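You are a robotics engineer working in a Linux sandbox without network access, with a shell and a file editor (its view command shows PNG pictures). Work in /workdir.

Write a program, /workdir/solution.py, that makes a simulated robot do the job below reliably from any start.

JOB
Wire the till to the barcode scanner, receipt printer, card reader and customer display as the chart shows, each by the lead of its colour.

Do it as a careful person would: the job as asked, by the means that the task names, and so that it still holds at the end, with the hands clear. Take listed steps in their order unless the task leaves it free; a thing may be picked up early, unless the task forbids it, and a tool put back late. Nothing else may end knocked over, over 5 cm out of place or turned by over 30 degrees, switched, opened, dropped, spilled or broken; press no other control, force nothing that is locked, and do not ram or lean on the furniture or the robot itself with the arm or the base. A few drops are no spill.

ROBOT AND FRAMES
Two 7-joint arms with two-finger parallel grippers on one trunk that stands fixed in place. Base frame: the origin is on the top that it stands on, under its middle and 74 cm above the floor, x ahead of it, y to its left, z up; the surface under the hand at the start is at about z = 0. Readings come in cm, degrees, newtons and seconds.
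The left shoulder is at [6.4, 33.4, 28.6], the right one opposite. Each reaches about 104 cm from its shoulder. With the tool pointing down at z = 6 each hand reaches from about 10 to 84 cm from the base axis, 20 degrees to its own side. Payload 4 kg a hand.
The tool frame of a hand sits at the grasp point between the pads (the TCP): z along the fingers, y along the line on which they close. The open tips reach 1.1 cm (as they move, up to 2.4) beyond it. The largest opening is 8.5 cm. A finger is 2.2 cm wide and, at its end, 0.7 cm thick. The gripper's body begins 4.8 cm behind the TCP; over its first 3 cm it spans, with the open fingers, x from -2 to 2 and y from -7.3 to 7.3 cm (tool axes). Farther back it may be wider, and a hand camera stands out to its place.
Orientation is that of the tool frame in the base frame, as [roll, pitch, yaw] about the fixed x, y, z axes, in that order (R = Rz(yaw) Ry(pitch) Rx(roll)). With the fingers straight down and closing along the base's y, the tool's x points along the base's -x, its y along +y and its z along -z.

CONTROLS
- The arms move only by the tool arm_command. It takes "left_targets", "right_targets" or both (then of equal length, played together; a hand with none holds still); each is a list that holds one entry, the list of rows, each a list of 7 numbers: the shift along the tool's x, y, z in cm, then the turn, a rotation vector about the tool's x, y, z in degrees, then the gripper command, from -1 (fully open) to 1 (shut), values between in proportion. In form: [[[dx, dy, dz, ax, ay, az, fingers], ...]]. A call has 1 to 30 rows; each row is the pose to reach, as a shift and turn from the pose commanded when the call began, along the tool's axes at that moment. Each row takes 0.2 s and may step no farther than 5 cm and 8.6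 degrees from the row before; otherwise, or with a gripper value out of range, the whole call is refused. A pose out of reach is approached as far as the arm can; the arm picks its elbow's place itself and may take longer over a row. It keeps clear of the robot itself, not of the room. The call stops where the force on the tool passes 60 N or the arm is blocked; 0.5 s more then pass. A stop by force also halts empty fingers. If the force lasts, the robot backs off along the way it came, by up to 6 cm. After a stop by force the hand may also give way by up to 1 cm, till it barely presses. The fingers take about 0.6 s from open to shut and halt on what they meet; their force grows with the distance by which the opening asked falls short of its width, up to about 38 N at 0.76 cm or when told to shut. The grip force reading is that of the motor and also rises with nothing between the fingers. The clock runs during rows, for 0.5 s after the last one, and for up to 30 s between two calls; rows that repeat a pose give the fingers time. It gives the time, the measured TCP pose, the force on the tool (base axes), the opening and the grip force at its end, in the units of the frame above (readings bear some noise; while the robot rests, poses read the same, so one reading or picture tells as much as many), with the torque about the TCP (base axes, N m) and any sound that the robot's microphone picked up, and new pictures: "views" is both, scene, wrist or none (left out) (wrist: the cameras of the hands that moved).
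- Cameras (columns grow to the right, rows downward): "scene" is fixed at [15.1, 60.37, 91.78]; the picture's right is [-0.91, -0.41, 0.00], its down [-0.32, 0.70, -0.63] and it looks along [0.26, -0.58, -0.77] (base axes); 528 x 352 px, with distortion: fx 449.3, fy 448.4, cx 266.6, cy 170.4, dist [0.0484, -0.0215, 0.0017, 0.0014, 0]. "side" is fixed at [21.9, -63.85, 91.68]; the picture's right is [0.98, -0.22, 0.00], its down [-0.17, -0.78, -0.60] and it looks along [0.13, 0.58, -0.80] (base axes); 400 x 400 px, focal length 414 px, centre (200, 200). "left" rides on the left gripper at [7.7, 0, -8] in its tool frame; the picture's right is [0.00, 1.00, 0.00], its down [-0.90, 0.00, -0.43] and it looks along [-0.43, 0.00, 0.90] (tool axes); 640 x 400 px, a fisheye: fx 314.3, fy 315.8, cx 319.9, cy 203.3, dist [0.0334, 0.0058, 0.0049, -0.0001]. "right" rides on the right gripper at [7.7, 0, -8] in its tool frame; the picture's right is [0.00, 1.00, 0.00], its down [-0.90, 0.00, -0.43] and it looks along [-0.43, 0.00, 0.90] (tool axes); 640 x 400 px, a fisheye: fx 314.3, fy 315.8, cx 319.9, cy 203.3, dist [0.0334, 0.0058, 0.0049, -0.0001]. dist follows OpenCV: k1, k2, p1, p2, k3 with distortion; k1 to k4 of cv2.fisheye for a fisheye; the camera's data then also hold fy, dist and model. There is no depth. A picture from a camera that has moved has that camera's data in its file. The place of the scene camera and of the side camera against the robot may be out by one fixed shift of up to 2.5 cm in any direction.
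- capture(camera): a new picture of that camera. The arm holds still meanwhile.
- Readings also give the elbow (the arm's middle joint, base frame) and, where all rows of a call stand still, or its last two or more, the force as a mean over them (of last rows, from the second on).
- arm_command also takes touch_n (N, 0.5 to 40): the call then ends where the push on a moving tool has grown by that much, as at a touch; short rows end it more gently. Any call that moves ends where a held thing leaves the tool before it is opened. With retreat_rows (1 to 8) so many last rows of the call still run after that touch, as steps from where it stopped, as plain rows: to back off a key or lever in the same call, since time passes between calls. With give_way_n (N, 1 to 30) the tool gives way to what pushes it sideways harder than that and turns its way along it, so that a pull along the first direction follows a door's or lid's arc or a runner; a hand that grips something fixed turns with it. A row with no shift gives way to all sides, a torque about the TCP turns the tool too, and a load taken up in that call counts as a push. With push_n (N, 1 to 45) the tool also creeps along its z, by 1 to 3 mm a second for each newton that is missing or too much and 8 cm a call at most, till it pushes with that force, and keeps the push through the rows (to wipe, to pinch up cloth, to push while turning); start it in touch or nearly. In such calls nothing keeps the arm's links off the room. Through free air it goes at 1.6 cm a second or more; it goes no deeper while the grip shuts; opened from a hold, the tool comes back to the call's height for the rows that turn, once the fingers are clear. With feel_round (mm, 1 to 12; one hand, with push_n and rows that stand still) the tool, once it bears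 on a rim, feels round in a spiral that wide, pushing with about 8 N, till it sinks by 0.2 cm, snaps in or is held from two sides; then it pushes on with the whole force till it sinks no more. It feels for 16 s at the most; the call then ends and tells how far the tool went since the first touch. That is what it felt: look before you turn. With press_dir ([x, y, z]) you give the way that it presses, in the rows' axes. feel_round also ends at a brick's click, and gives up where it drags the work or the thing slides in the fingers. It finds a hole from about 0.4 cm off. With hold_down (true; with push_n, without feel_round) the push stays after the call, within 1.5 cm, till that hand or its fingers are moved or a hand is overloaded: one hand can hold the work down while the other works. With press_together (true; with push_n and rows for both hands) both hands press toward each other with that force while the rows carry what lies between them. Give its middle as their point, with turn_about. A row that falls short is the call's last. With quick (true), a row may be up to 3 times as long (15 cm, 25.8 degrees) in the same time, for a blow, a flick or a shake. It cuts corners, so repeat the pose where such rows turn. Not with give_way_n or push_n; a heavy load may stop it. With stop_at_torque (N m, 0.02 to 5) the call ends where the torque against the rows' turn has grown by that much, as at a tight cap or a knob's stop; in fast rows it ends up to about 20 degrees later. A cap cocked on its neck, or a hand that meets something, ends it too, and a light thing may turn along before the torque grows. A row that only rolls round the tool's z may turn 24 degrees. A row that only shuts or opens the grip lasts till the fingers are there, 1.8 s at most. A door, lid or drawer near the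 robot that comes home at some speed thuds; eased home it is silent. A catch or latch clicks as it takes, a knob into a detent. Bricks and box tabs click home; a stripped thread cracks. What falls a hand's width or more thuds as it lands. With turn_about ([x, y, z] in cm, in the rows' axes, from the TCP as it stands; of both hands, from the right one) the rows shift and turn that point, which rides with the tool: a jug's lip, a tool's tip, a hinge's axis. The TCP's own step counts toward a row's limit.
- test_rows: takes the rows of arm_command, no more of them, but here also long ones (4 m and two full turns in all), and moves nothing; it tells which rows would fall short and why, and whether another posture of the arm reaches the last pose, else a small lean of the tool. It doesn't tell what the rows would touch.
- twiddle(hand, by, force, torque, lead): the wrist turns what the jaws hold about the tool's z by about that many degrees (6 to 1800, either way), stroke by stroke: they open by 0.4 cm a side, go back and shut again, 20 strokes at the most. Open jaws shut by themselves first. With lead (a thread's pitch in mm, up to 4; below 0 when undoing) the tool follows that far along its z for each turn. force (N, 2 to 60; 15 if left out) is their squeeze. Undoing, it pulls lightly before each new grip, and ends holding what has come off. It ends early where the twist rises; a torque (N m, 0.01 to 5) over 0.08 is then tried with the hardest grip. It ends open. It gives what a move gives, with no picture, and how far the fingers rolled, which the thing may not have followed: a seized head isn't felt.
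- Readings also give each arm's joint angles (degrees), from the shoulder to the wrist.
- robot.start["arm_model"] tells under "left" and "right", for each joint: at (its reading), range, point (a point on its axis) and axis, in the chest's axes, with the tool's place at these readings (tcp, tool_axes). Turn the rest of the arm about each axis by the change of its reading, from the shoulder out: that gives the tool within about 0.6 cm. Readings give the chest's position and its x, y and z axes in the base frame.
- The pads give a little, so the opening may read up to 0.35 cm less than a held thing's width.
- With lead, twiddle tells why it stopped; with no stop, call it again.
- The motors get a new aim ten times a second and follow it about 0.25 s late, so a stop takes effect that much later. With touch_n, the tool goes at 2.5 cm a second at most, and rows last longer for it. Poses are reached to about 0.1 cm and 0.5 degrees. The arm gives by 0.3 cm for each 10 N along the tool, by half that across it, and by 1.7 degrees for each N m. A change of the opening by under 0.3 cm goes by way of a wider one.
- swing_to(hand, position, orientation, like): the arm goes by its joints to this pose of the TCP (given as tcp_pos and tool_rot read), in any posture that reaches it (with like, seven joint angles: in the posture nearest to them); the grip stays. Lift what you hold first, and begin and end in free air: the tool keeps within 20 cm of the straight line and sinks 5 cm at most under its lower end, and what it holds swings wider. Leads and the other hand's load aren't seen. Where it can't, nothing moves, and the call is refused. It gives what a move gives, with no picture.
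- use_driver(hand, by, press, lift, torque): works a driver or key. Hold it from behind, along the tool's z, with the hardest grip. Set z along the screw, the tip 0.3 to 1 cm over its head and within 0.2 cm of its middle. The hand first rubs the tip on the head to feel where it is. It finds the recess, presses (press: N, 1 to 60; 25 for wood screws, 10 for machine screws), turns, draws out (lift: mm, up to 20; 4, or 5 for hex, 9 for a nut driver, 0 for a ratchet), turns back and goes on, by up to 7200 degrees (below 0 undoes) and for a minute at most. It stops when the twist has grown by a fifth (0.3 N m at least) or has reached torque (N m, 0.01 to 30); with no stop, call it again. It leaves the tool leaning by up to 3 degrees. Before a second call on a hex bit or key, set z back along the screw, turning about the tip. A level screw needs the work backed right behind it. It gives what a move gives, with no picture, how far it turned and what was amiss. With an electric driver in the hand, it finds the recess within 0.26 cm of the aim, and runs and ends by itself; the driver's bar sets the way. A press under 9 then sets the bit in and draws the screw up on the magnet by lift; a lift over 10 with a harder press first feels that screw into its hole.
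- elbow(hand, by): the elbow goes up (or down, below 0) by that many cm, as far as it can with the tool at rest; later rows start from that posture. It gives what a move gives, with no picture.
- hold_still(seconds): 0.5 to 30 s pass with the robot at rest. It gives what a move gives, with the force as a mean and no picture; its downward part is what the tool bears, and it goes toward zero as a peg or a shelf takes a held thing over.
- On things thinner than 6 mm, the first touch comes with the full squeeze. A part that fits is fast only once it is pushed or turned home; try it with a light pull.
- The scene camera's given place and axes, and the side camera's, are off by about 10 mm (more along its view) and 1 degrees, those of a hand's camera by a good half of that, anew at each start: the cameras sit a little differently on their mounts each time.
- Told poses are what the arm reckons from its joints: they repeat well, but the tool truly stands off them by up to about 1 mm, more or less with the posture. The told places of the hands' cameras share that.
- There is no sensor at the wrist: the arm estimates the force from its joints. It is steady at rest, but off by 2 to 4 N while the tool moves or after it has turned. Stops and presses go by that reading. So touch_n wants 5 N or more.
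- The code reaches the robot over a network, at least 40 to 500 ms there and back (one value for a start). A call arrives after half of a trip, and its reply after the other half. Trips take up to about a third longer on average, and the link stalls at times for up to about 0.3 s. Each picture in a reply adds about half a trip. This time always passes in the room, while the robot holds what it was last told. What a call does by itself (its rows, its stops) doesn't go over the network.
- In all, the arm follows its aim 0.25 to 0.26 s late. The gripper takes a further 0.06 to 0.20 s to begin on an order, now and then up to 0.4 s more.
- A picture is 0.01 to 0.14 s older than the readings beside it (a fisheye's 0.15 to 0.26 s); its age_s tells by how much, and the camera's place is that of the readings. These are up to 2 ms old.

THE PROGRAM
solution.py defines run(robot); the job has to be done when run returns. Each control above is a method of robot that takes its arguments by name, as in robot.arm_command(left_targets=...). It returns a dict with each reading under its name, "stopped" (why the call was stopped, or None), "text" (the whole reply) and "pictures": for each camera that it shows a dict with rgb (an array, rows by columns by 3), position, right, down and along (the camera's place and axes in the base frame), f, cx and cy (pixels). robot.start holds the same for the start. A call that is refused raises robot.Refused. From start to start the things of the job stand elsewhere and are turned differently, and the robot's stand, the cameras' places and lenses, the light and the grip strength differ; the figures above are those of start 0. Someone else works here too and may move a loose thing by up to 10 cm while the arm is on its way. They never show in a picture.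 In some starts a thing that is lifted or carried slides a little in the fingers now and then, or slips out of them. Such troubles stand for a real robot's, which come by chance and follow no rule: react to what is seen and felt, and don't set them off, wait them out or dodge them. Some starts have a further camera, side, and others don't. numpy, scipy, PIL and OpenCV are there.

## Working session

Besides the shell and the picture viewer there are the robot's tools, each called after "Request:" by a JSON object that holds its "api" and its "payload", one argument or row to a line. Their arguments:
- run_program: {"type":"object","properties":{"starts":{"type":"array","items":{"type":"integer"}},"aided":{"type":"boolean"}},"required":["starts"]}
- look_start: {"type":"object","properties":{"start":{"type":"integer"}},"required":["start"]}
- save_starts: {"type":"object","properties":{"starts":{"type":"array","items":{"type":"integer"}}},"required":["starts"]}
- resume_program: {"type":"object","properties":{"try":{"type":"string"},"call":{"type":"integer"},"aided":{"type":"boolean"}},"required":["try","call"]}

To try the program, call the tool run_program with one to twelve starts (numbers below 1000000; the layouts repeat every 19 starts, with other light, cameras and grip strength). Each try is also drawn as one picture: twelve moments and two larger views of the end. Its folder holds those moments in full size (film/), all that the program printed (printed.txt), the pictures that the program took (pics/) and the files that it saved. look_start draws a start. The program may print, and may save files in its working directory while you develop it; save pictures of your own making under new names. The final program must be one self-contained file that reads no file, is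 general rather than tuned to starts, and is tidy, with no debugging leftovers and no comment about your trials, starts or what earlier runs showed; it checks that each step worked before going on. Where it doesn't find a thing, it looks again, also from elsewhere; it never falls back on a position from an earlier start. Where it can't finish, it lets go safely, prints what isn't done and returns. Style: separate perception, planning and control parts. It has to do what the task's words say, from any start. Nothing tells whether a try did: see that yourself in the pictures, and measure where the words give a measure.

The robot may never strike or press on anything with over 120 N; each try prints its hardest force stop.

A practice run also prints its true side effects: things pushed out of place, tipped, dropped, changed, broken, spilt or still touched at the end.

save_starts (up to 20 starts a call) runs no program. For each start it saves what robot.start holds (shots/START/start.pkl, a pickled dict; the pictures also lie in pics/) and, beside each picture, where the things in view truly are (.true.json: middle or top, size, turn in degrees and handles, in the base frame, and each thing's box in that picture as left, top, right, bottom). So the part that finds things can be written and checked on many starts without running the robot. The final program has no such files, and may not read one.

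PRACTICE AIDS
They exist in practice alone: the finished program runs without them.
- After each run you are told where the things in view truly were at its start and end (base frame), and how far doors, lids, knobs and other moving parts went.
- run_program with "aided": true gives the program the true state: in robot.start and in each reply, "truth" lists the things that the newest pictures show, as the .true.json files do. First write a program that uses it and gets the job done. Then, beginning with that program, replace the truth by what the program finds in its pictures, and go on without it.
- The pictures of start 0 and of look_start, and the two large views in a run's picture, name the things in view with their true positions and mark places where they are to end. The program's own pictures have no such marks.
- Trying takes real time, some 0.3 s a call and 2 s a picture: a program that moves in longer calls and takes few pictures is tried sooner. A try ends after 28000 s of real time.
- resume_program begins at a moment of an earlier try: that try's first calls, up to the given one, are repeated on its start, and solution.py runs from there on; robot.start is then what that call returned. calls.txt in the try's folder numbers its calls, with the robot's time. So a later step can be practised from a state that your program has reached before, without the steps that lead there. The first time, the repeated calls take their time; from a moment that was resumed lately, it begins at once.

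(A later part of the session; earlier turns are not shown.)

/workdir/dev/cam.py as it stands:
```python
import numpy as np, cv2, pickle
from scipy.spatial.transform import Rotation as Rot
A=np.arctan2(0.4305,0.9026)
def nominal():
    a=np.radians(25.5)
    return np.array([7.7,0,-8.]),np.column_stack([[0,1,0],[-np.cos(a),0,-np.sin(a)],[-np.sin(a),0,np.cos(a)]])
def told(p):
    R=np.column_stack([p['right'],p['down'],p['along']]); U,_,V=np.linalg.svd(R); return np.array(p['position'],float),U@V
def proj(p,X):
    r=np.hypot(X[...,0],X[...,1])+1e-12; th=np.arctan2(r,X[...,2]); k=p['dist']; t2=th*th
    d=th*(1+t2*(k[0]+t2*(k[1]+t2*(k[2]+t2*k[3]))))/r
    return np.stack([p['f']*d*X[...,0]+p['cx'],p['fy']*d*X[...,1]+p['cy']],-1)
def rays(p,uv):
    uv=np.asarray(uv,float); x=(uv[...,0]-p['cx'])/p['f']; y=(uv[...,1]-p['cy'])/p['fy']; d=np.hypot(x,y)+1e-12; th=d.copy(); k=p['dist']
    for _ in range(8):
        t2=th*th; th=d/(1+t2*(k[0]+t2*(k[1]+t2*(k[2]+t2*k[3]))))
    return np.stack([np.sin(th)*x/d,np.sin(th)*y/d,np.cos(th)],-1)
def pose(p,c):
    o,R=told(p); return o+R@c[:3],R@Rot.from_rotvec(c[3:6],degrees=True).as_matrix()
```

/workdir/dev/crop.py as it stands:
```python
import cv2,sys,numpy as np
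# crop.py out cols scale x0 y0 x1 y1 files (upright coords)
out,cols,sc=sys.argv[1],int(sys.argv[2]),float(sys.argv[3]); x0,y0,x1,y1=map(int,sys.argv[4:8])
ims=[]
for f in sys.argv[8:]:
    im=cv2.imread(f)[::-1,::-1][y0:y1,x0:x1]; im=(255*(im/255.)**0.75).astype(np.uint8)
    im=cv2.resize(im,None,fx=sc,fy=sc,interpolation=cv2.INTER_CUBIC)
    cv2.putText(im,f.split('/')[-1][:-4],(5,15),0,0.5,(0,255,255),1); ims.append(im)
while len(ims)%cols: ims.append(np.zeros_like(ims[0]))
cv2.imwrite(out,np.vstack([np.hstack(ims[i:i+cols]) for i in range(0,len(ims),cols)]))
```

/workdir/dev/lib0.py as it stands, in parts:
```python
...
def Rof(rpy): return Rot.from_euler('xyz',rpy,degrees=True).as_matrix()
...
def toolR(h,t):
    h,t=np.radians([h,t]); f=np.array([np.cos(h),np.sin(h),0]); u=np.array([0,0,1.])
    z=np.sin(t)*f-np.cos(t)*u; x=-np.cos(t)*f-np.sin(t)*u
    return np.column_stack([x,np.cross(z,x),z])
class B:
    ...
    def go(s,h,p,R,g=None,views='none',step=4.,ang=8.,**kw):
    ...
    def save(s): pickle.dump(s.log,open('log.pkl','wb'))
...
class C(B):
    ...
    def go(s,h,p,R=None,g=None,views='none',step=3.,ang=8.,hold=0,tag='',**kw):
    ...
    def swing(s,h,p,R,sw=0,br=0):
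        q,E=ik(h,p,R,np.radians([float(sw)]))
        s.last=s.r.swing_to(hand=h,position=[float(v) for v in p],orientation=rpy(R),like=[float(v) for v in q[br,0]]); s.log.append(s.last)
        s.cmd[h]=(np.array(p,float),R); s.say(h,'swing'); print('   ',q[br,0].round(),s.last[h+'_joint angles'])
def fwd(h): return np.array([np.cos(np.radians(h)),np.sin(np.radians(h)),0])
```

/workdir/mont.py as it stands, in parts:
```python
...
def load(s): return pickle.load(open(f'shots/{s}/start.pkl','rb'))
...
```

Request:
{"api": "resume_program", "payload": {
  "try": "runs/004_start0",
  "call": 15,
  "aided": true
}}

```text
start 0: the program ran to its end; ended at 63 s after 17 calls; force stops 0; side effects: yellow lead a is still touched; picture: runs/005_start0/film.png
truly, at the start (base frame, cm): red lead middle [18.8, -37.7, 0.3]; red plug middle [24.9, -22.0, 0.6], turned -13.0 degrees; red plug middle [20.3, -20.9, 0.6], turned -13.0 degrees; yellow lead middle [37.0, -30.5, 0.3]; yellow plug middle [36.2, -13.3, 0.6], turned 31.0 degrees; yellow plug middle [32.1, -15.8, 0.6], turned 31.0 degrees; blue lead middle [21.3, 19.3, 0.3]; blue plug middle [27.4, 3.4, 0.7], turned -167.0 degrees; blue plug middle [22.7, 2.4, 0.7], turned -167.0 degrees; green lead middle [32.0, 12.2, 0.3]; green plug middle [37.2, -3.9, 0.6], turned -170.0 degrees; green plug middle [32.5, -4.7, 0.6], turned -170.0 degrees; customer display middle [47.0, -43.8, 7.3], turned -89.0 degrees; card reader middle [47.0, -31.4, 4.0], turned -93.0 degrees; till roll middle [71.0, -60.0, 3.3], turned -65.0 degrees; receipt printer middle [49.5, 12.5, 4.7], turned -90.0 degrees
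truly, at the end (base frame, cm): red lead middle [18.8, -37.7, 0.3]; red plug middle [24.9, -22.0, 0.6], turned -13.0 degrees; red plug middle [20.3, -20.9, 0.6], turned -13.0 degrees; yellow lead middle [30.9, -15.4, 0.5]; yellow plug middle [40.0, -1.4, 2.8], turned -90.0 degrees; yellow plug middle [27.9, -3.1, 0.6], turned 6.0 degrees; blue lead middle [21.3, 19.3, 0.3]; blue plug middle [27.4, 3.4, 0.7], turned -167.0 degrees; blue plug middle [22.7, 2.4, 0.7], turned -167.0 degrees; green lead middle [32.0, 12.2, 0.3]; green plug middle [37.2, -3.9, 0.6], turned -170.0 degrees; green plug middle [32.5, -4.7, 0.6], turned -170.0 degrees; till middle [49.5, -10.0, 9.7], turned -90.0 degrees; receipt printer middle [49.5, 12.5, 4.7], turned -90.0 degrees; customer display middle [47.0, -43.8, 7.3], turned -89.0 degrees; card reader middle [47.0, -31.4, 4.0], turned -93.0 degrees
 33.9 [40.89, -1.31, 4.81] [179.8, -0.7, 179.9] F [-11.7, 1.8, 3.4] M [0.16, 0.16, 0.02] w 1.73 37.8  
in 0.3 35.6 [41.29, -1.33, 4.8] [179.8, -0.7, 179.9] F [-10.5, 1.4, 1.8] M [0.13, 0.05, 0.03] w 1.67 37.7  ['heard: snap']
in 0.6 37.3 [41.31, -1.33, 4.8] [179.7, -0.9, 179.8] F [-16.5, 3.3, 5.1] M [0.15, 0.02, 0.06] w 1.67 37.5  
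in 0.9 38.9 [41.32, -1.33, 4.81] [179.6, -1.2, 179.7] F [-21.2, 3.7, 6.6] M [0.21, 0.12, 0.06] w 1.67 37.8  
in 1.2 40.7 [41.34, -1.32, 4.81] [179.6, -1.4, 179.6] F [-24.3, 4.9, 7.1] M [0.15, 0.11, 0.06] w 1.67 37.5  
in 1.5 42.2 [41.4, -1.31, 4.82] [179.4, -1.7, 179.5] F [-28.2, 5.3, 8.2] M [0.35, 0.31, 0.03] w 1.67 37.8  
in 1.8 43.8 [41.44, -1.32, 4.8] [179.3, -2.0, 179.4] F [-31.8, 5.8, 9.0] M [0.49, 0.39, 0.06] w 1.67 38.1  
in 2.1 45.6 [41.47, -1.33, 4.79] [179.2, -2.4, 179.4] F [-35.6, 7.0, 8.4] M [0.38, 0.58, 0.06] w 1.67 37.7  
 46.3 [41.47, -1.33, 4.79] [179.2, -2.4, 179.4] F [-35.6, 6.9, 8.3] M [0.4, 0.57, 0.04] w 1.67 37.4  
back 0.5 48.3 [41.46, -1.32, 4.77] [179.4, -2.0, 179.5] F [-28.1, 5.7, 6.7] M [0.32, 0.55, 0.06] w 1.67 37.8  
back 1.0 50.3 [41.44, -1.32, 4.76] [179.5, -1.5, 179.6] F [-20.5, 5.1, 4.3] M [0.22, 0.31, 0.0] w 1.67 38.4  
back 1.5 52.3 [41.44, -1.3, 4.73] [179.7, -1.1, 179.8] F [-14.1, 3.5, 2.1] M [0.21, 0.25, -0.08] w 1.67 38.2  
back 2.0 54.2 [41.41, -1.3, 4.72] [179.8, -0.6, 179.9] F [-5.7, 1.9, -0.6] M [0.14, 0.21, -0.14] w 1.67 37.7  
back 2.5 56.2 [41.37, -1.3, 4.71] [-180.0, 0.0, -179.9] F [2.7, 1.1, -3.2] M [0.12, 0.08, -0.05] w 1.67 37.8  
back 3.0 58.2 [41.33, -1.3, 4.69] [-179.8, 0.4, -179.7] F [8.5, -0.1, -5.4] M [0.05, -0.12, 0.0] w 1.67 37.3  
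back 3.5 60.1 [40.28, -1.28, 4.79] [-180.0, 0.1, -179.9] F [1.0, 0.8, -0.5] M [0.05, -0.01, 0.13] w 1.67 37.7  ['heard: pop']
back 4.0 62.1 [39.78, -1.38, 4.72] [-180.0, 0.1, -179.9] F [1.3, 0.8, -0.2] M [0.12, 0.09, 0.08] w 1.67 37.2  
 62.9 [39.78, -1.38, 4.72] [-180.0, 0.1, -179.9] F [1.3, 0.8, -0.2] M [0.12, 0.11, 0.07] w 1.67 37.5  
[{'name': 'yellow plug', 'centre': [40.0, -1.4, 2.8], 'size': [1.7, 1.1, 4.7], 'yaw': -90.0, 'tilt': 92, 'foot_top_z': [2.1, 3.4]}, {'name': 'yellow plug', 'centre': [27.9, -3.1, 0.6], 'size': [1.7, 1.1, 4.7], 'yaw': 6.0, 'tilt': 90, 'foot_top_z': [0.0, 1.1]}]
```

```bash
cd /workdir; cat dev/lib0.py > solution.py; cat >> solution.py <<'E'
def tr(b,name): return [t for t in b.last['truth'] if t['name']==name]
def plug(b,h,c,hd,sock,sh,pz,half,gz=2.55):
    f=fwd(hd); p=np.array([*c,gz])-0.35*f; up=np.array([0,0,1.])
    b.swing(h,p+13*up,toolR(hd,0),-10)
    b.go(h,p+5*up,toolR(hd,0),g=0.1,hold=2,views='wrist',tag='above')
    b.go(h,p,step=1.5,hold=2,tag='down')
    b.go(h,p,g=1,views='wrist',tag='shut')
    b.go(h,p+4*up,step=1.5,hold=2,tag='lift')
    f=fwd(sh); s=np.array(sock)+(gz-pz)*up-(half+.35)*f
    b.go(h,s-3*f+2*up,toolR(sh,0),step=2,hold=2,views='both',tag='carry'); print(b.last[h+'_joint angles'])
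    b.go(h,s-1*f,step=1,hold=3,views='wrist',tag='front')
    b.go(h,s+.2*f,step=0.2,hold=3,tag='in')
    for k in range(4):
        r=b.go(h,b.cmd[h][0],hold=9,push_n=20,press_dir=[-1,0,0],tag='push',views='wrist')
        print([(t['name'],t['centre'],t['yaw']) for t in r['truth'] if t['name'] in('card reader','customer display')])
        if 'snap' in r['text']: break
    b.go(h,b.cmd[h][0],hold=3,tag='still')
    b.go(h,b.cmd[h][0],g=0.3,views='wrist',tag='open')
    b.go(h,b.cmd[h][0]-1*f+8*up,hold=1,views='both',tag='away')
def run(robot):
    b=C(robot); h='right'
    b.go('left',[42,25,35],tag='park')
    plug(b,h,[27.4,3.4],-77,[40.37,-31.05,2.82],-3,0.7,2.55)
    b.go(h,[35,-15,20],views='both')
    t=max(tr(b,'green plug'),key=lambda t:t['centre'][0]); print(t)
    plug(b,h,t['centre'][:2],t['yaw']+90,[40.36,-43.92,2.82],1,0.6,2.4)
    b.save()
E
```

```text
(no output)
```

Request:
{"api": "run_program", "payload": {
  "starts": [0],
  "aided": true
}}

```text
start 0: the program ran to its end; ended at 64 s after 26 calls; force stops 0; side effects: none; picture: runs/006_start0/film.png
truly, at the start (base frame, cm): red lead middle [18.8, -37.7, 0.3]; red plug middle [24.9, -22.0, 0.6], turned -13.0 degrees; red plug middle [20.3, -20.9, 0.6], turned -13.0 degrees; yellow lead middle [37.0, -30.5, 0.3]; yellow plug middle [36.2, -13.3, 0.6], turned 31.0 degrees; yellow plug middle [32.1, -15.8, 0.6], turned 31.0 degrees; blue lead middle [21.3, 19.3, 0.3]; blue plug middle [27.4, 3.4, 0.7], turned -167.0 degrees; blue plug middle [22.7, 2.4, 0.7], turned -167.0 degrees; green lead middle [32.0, 12.2, 0.3]; green plug middle [37.2, -3.9, 0.6], turned -170.0 degrees; green plug middle [32.5, -4.7, 0.6], turned -170.0 degrees; customer display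 middle [47.0, -43.8, 7.3], turned -89.0 degrees; card reader middle [47.0, -31.4, 4.0], turned -93.0 degrees; till roll middle [71.0, -60.0, 3.3], turned -65.0 degrees; receipt printer middle [49.5, 12.5, 4.7], turned -90.0 degrees
truly, at the end (base frame, cm): red lead middle [18.8, -37.7, 0.3]; red plug middle [24.9, -22.0, 0.6], turned -13.0 degrees; red plug middle [20.3, -20.9, 0.6], turned -13.0 degrees; yellow lead middle [37.8, -31.2, 0.3]; yellow plug middle [37.1, -16.1, 0.6], turned 53.0 degrees; yellow plug middle [32.1, -15.8, 0.6], turned 30.0 degrees; blue lead middle [27.3, -11.2, 0.6]; blue plug middle [41.4, -31.2, 2.8], turned -93.0 degrees; blue plug middle [8.9, -4.8, 0.7], turned 142.0 degrees; green lead middle [36.2, -23.3, 1.1]; green plug middle [40.8, -44.0, 2.8], turned -89.0 degrees; green plug middle [31.3, -2.2, 0.6], turned 94.0 degrees; customer display middle [48.7, -43.8, 7.3], turned -89.0 degrees; card reader middle [49.1, -31.6, 4.0], turned -93.0 degrees; barcode scanner middle [46.7, 26.8, 6.6], turned -85.0 degrees; receipt printer middle [49.5, 12.5, 4.7], turned -90.0 degrees
3, 177.1] F [-0.7, -1.6, -0.9] M [0.09, 0.09, 0.0] w 1.59 37.8  
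in 27.8 [37.65, -30.92, 4.73] [-179.8, 0.2, 177.0] F [0.0, -2.5, -2.3] M [0.37, 0.12, 0.0] w 1.59 37.6  
push 30.3 [41.13, -31.11, 4.63] [-179.9, -0.4, 177.2] F [-7.8, -1.0, 1.4] M [0.16, -0.09, 0.17] w 1.59 37.9  ['heard: snap']
[('card reader', [49.1, -31.6, 4.0], -93.0), ('customer display', [47.0, -43.8, 7.3], -89.0)]
still 31.7 [41.13, -31.11, 4.63] [-179.9, -0.3, 177.2] F [-7.3, -0.8, 0.6] M [0.16, -0.05, 0.13] w 1.59 38.1  
open 33.1 [41.14, -31.12, 4.64] [-179.9, -0.4, 177.1] F [-2.0, -1.6, -0.8] M [0.2, -0.18, 0.09] w 3.0 0.1  
away 34.5 [40.32, -31.03, 12.68] [179.9, 0.1, 177.2] F [1.9, -0.4, -1.6] M [0.0, 0.35, -0.01] w 3.0 0.0  
 36.6 [35.2, -14.92, 20.04] [179.9, 0.2, 177.1] F [-1.3, -3.4, -1.6] M [0.51, -0.2, 0.02] w 3.0 0.2  
{'name': 'green plug', 'centre': [37.2, -3.9, 0.6], 'size': [1.2, 1.2, 4.8], 'yaw': -170.0, 'tilt': 90, 'foot_top_z': [0.0, 1.2]}
swing 41.0 [37.16, -3.57, 15.56] [179.9, -0.2, 100.0] F [0.1, -1.0, 1.1] M [-0.08, 0.26, 0.31] w 2.97 0.1  
    [ 58.  27.  20. 103. -12.  52.  68.] [55.2, 26.3, 17.1, 103.8, -9.8, 51.2, 66.3]
above 42.5 [37.12, -3.55, 7.55] [-179.9, -0.1, 100.0] F [0.8, -1.8, -0.1] M [0.13, 0.34, 0.16] w 3.89 0.0  
down 44.3 [37.12, -3.55, 2.56] [-179.9, -0.1, 100.0] F [1.0, -0.6, -0.6] M [-0.04, 0.37, 0.35] w 3.89 0.1  
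shut 45.5 [37.12, -3.55, 2.56] [-179.9, -0.1, 100.0] F [1.3, -0.5, -0.3] M [-0.05, 0.48, 0.37] w 1.19 37.5  
lift 47.1 [37.17, -3.55, 6.53] [-179.9, -0.1, 100.0] F [0.3, -1.6, -1.4] M [0.23, 0.36, 0.24] w 1.19 37.8  
carry 52.3 [34.56, -44.01, 6.78] [-180.0, 0.0, -178.8] F [-1.2, -2.0, -2.5] M [0.27, -0.01, 0.05] w 1.19 37.6  
[-43.1, 28.9, -28.6, 130.3, 30.6, 27.1, 170.9]
front 54.1 [36.59, -43.98, 4.76] [-180.0, 0.0, -178.9] F [0.6, -1.9, -2.9] M [0.24, 0.18, 0.13] w 1.19 38.0  
in 56.7 [37.79, -43.96, 4.77] [-180.0, 0.0, -178.9] F [-0.6, -3.0, -2.4] M [0.39, 0.01, 0.05] w 1.19 38.1  
push 59.3 [40.56, -43.97, 4.73] [-180.0, -0.5, -179.0] F [-7.3, -1.1, -0.3] M [-0.04, -0.07, 0.01] w 1.19 37.6  ['heard: snap']
[('customer display', [48.7, -43.8, 7.3], -89.0), ('card reader', [49.1, -31.6, 4.0], -93.0)]
still 60.7 [40.56, -43.97, 4.73] [-180.0, -0.5, -179.0] F [-7.1, -1.4, 0.0] M [0.0, 0.0, 0.01] w 1.19 37.7  
open 62.1 [40.56, -43.97, 4.73] [-180.0, -0.5, -179.0] F [-0.7, -0.8, -2.3] M [0.01, -0.06, -0.02] w 3.05 0.1  
away 63.5 [39.86, -43.95, 12.77] [179.9, 0.0, -179.0] F [0.9, -2.4, -2.3] M [0.34, 0.13, 0.03] w 3.05 0.1
```

```bash
cd /workdir; p=runs/006_start0/pics; ls $p | grep png | tr '\n' ' '; f=($(ls $p/*_right.png)); python3 dev/crop.py /tmp/b.png 4 2 220 0 420 240 ${f[2]} ${f[3]} ${f[4]} ${f[6]} ${f[10]} ${f[11]} ${f[12]} ${f[14]}; python3 - <<'E'
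import cv2,glob,numpy as np
a=cv2.imread('/tmp/b.png'); s=sorted(glob.glob('/workdir/runs/006_start0/pics/*scene.png'))
r=np.hstack([cv2.imread(f) for f in (s[1],s[3],s[-1])]); r=cv2.resize(r,(a.shape[1],352)); cv2.imwrite('/tmp/b.png',np.vstack([a,r]))
E
```

```text
000_left.png 000_right.png 000_scene.png 000_side.png 004_right.png 006_right.png 009_right.png 009_scene.png 010_right.png 012_right.png 015_right.png 016_right.png 016_scene.png 017_right.png 017_scene.png 019_right.png 022_right.png 024_right.png 024_scene.png 025_right.png 027_right.png 030_right.png 031_right.png 031_scene.png 
```

View /tmp/b.png

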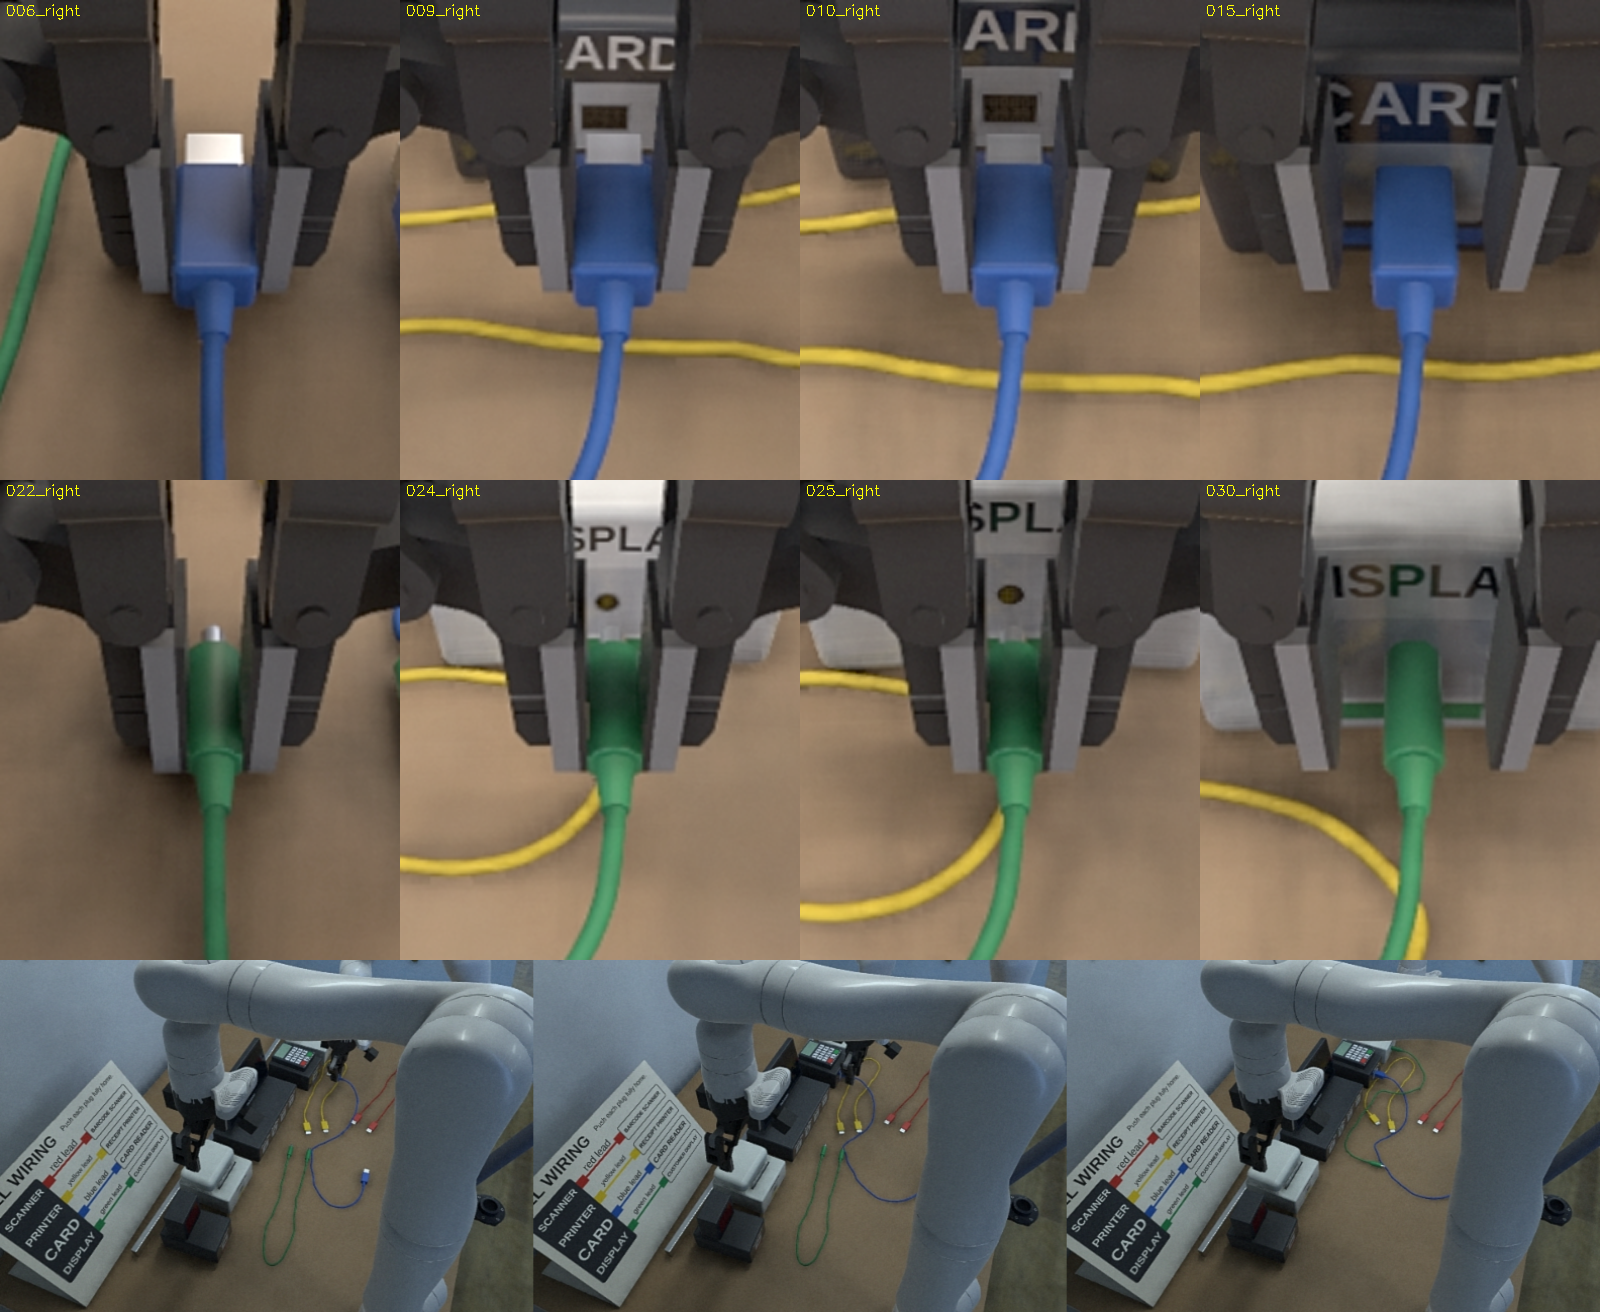

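```bash
cd /workdir; cat > dev/fing.py <<'E'
import sys; sys.path[:0]=['dev']
from cam import *; from lib0 import Rof
L=pickle.load(open('runs/003_start0/log.pkl','rb')); P=[(r,r['pictures']['left']) for r in L if r.get('pictures') and 'left' in r['pictures']]
c=np.array([-0.845,0.323,0.49,-0.038,0.09,0.035])
def tip(w): return 2.4-5.715+np.sqrt(5.715**2-(w/2-0.6)**2)
ims=[]
for i in (7,2,5):
    r,p=P[i]; w=r['left_width']; T=Rof(r['left_tool_rot']); t=np.array(r['left_tcp_pos']); O,R=pose(p,c)
    S=4; im=cv2.resize((255*(p['rgb']/255.)**0.6).astype(np.uint8),None,fx=S,fy=S,interpolation=cv2.INTER_CUBIC)
    z1=tip(w); z0=z1-3.75
    for s in (-1,1):
        a,b,d=s*w/2,s*(w/2+0.125),s*(w/2+0.75)
        for A,B in (((1.1,a,z0),(1.1,a,z1)),((1.1,b,z0),(1.1,b,z1)),((1.1,d,z0),(1.1,d,z1)),((-1.1,a,z0),(-1.1,a,z1)),((-1.1,a,z1),(1.1,a,z1)),((1.1,a,z1),(1.1,d,z1)),((1.1,a,z0),(1.1,d,z0))):
            X=np.linspace(A,B,9)@T.T+t; uv=(proj(p,(X-O)@R)+.5)*S-.5
            for q in uv: cv2.circle(im,tuple(np.round(q).astype(int)),1,(255,0,0),-1)
    im=im[::-1,::-1][50*S:175*S]
    ims.append(im[:,100*S:500*S] if i==7 else im[:,190*S:390*S])
cv2.imwrite('/tmp/a.png',np.vstack([ims[0],np.hstack(ims[1:])])[:,:,::-1])
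E
python3 dev/fing.py
```

```text
(no output)
```

View /tmp/a.png

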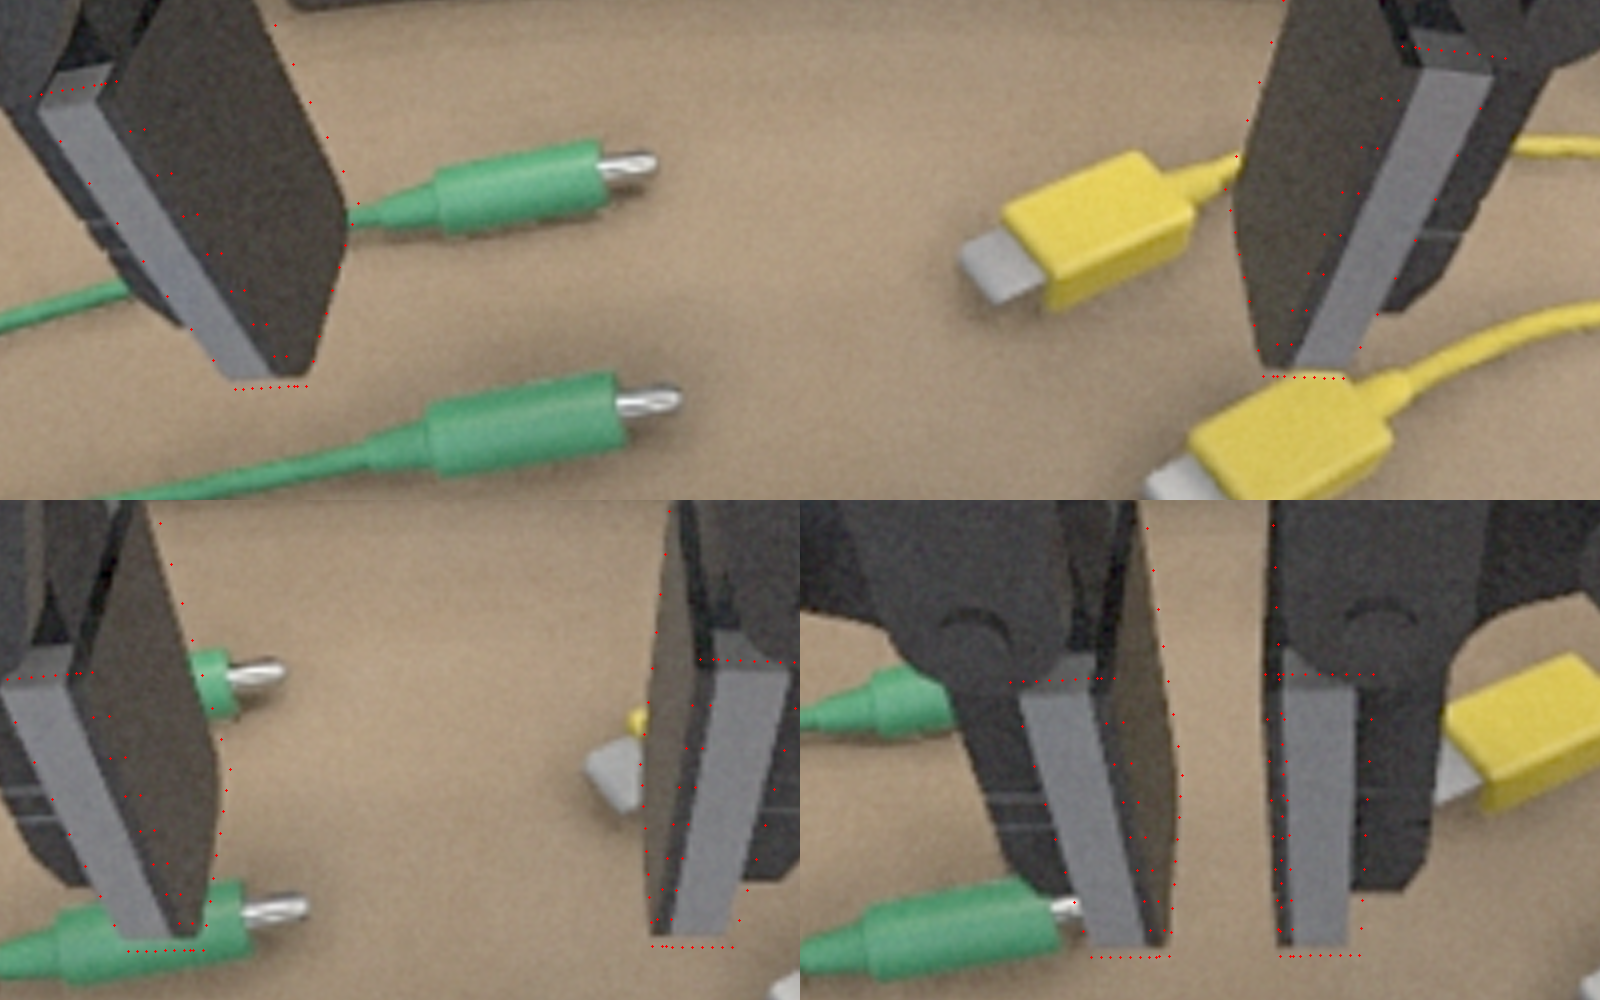

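```bash
cd /workdir; cat > dev/fing2.py <<'E'
import sys; sys.path[:0]=['dev']
from cam import *; from lib0 import Rof
from scipy.optimize import least_squares
from scipy import ndimage as ni
L=pickle.load(open('runs/003_start0/log.pkl','rb')); P=[(r,r['pictures']['left']) for r in L if r.get('pictures') and 'left' in r['pictures']]
c=np.array([-0.845,0.323,0.49,-0.038,0.09,0.035])
P=[x for x in P if x[0]['left_width']>8.5]
# camera in tool
os,Rs=[],[]
for r,p in P:
    T=Rof(r['left_tool_rot']); O,R=pose(p,c); os.append(T.T@(O-r['left_tcp_pos'])); Rs.append(T.T@R)
o=np.mean(os,0); R=Rot.from_matrix(Rs).mean().as_matrix(); p=P[0][1]
print(o.round(3))
def back(u,v,x):
    uv=np.array([639-(100+(u+.5)/4-.5),399-(50+(v+.5)/4-.5)]); d=R@rays(p,uv); return (o+d*(x-o[0])/d[0]).round(2)
for n,x,a,b in (('far top',-1.1,(265,0),(1288,0)),('far corner',-1.1,(348,218),(1232,215)),('near corner',1.1,(305,375),(1265,370)),('light in top',1.1,(98,97),(1425,68)),('light in bot',1.1,(272,375),(1295,368)),('light out top',1.1,(42,108),(1492,78)),('light out bot',1.1,(228,377),(1348,372))):
    print(n,back(*a,x),back(*b,x))
med=np.median([p['rgb'] for r,p in P],0).astype(np.uint8)
ims=[med]+[pickle.load(open(f'shots/{s}/start.pkl','rb'))['pictures'][h]['rgb'] for s,h in ((1,'right'),(2,'left'),(4,'left'),(7,'right'),(11,'left'),(13,'right'),(16,'right'))]
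ims=[cv2.resize((255*(i[::-1,::-1][0:190,100:540]/255.)**0.6).astype(np.uint8),None,fx=1.6,fy=1.6,interpolation=cv2.INTER_CUBIC) for i in ims]
cv2.imwrite('/tmp/a.png',np.vstack([np.hstack(ims[i:i+2]) for i in range(0,8,2)])[:,:,::-1])
for s in range(0,19,4):
    r=pickle.load(open(f'shots/{s}/start.pkl','rb'))
    for h in('left','right'):
        T=Rof(r[h+'_tool_rot']); O,RR=told(r['pictures'][h]); print((T.T@(O-r[h+'_tcp_pos'])).round(2),end=' ')
E
python3 dev/fing2.py
```

```text
[ 7.262 -0.898 -7.733]
far top [-1.1   4.27 -1.61] [-1.1  -4.27 -1.35]
far corner [-1.1   4.46  1.21] [-1.1  -4.38  1.35]
near corner [1.1  4.22 0.84] [ 1.1  -4.22  0.9 ]
light in top [ 1.1   4.49 -2.62] [ 1.1  -4.45 -2.58]
light in bot [1.1  4.54 0.81] [ 1.1  -4.49  0.86]
light out top [ 1.1   5.   -2.61] [ 1.1  -4.95 -2.56]
light out bot [1.1 5.  0.8] [ 1.1  -4.99  0.89]
[ 7.77 -0.08 -8.02] [ 7.69  0.08 -7.92] [ 7.57  0.01 -8.04] [ 7.74 -0.06 -7.86] [ 7.84  0.02 -8.01] [ 7.62  0.08 -7.86] [ 7.76  0.04 -8.01] [ 7.62  0.02 -7.91] [ 7.62  0.09 -8.01] [ 7.7  -0.04 -7.89] 
```

View /tmp/a.png

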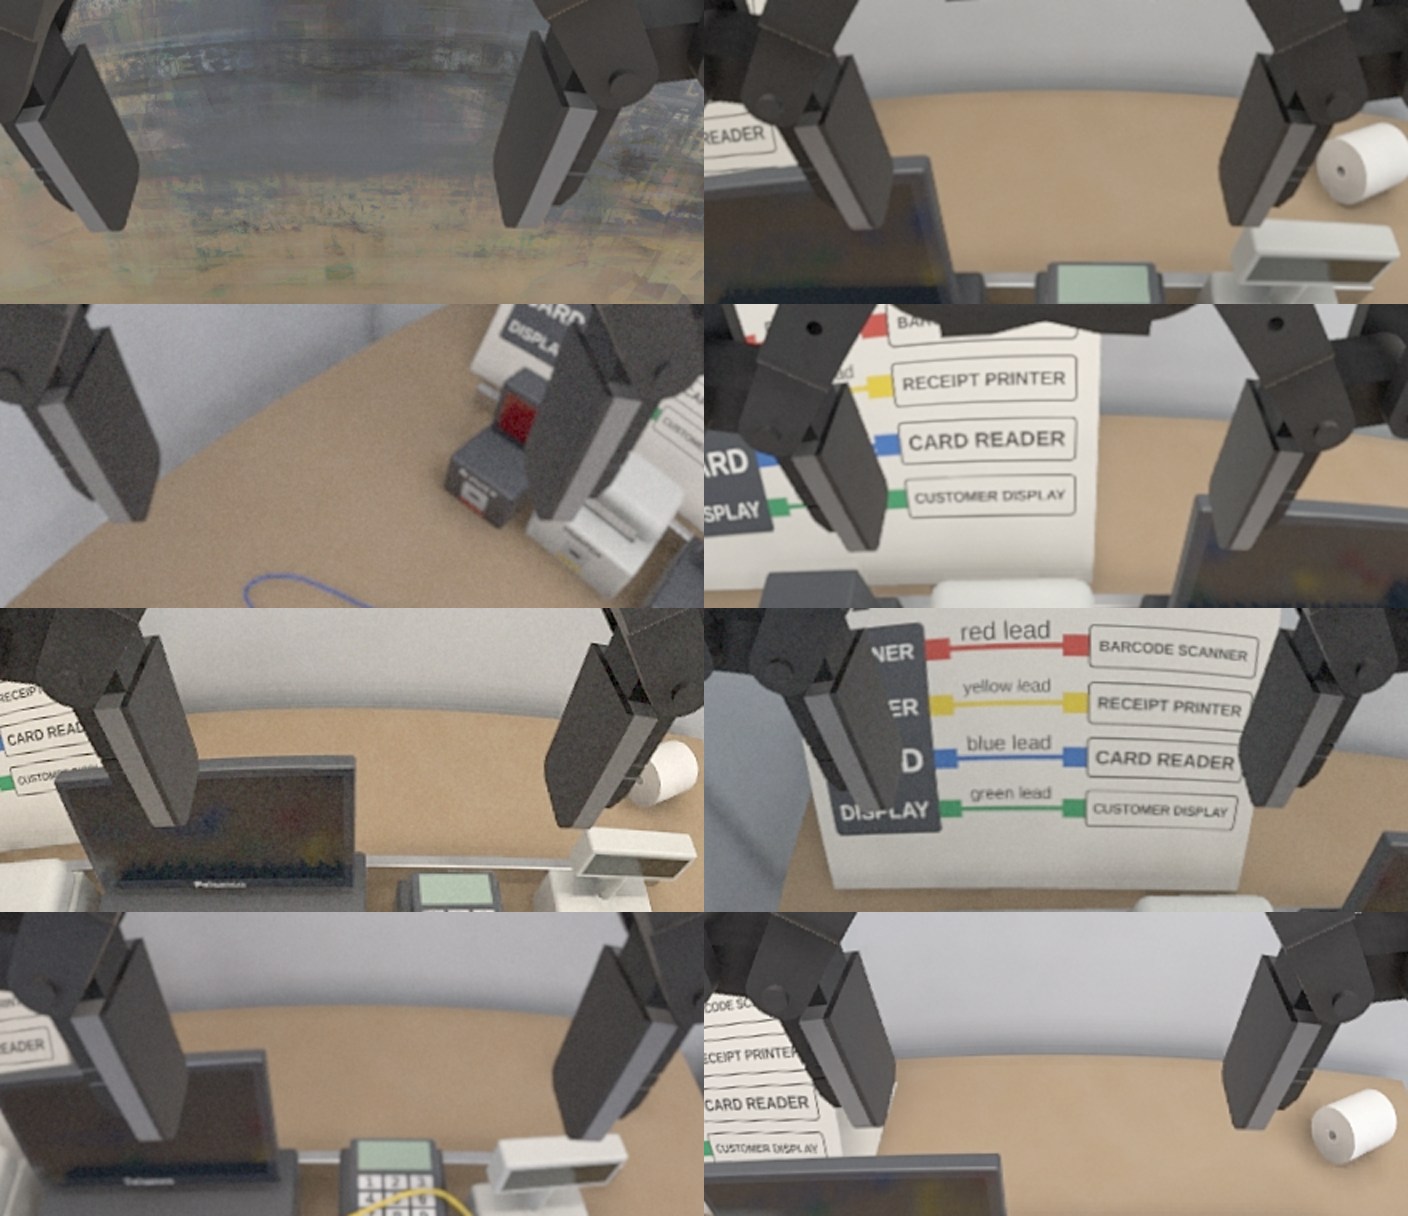

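```bash
cd /workdir; cat > dev/col.py <<'E'
import sys,json,glob; sys.path[:0]=['dev']
from cam import *
def chroma(rgb):
    l=np.log(cv2.GaussianBlur(rgb.astype(np.float32),(0,0),0.7)+8); return np.dstack([l[...,0]-l[...,1],l[...,2]-l[...,1]]),l.mean(2)
W=700; can=np.full((W,2*W,3),255,np.uint8); T=[]
for s in range(19):
    d=pickle.load(open(f'shots/{s}/start.pkl','rb'))
    for h in('left','right'):
        p=d['pictures'][h]; c,l=chroma(p['rgb']); m=(c[...,0]>0.1)&(c[...,0]<0.55)&(c[...,1]<-0.1)&(c[...,1]>-0.6)
        t=np.median(c[m],0); T.append([*t,np.median(l[m])])
        idx=np.random.rand(*m.shape)<0.02
        for th in json.load(open(f'shots/{s}/pics/000_{h}.true.json'))['things']:
            if 'plug' in th['name']:
                x0,y0,x1,y1=np.maximum(th['box'],0); q=(c[y0:y1,x0:x1]-t).reshape(-1,2); col=p['rgb'][y0:y1,x0:x1].reshape(-1,3)
                xy=np.clip((q*[1,-1]*180+W/2).astype(int),0,W-1); can[xy[:,1],xy[:,0]]=col
        q=c[idx]-t; xy=np.clip((q*[1,-1]*180+W/2).astype(int),0,W-1); can[xy[:,1],W+xy[:,0]]=p['rgb'][idx]
for k in np.arange(-1.5,1.6,.5):
    a=int(k*180+W/2); can[a,::4]=0; can[::4,a]=0; can[::4,W+a]=0
cv2.imwrite('/tmp/a.png',can[:,:,::-1]); T=np.array(T); print(T.min(0),T.max(0),T.std(0))
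E
python3 dev/col.py
```

```text
[ 0.10558558 -0.3400216   4.4445004 ] [ 0.26180077 -0.18931746  4.998721  ] [0.03577836 0.03421423 0.11323971]
```

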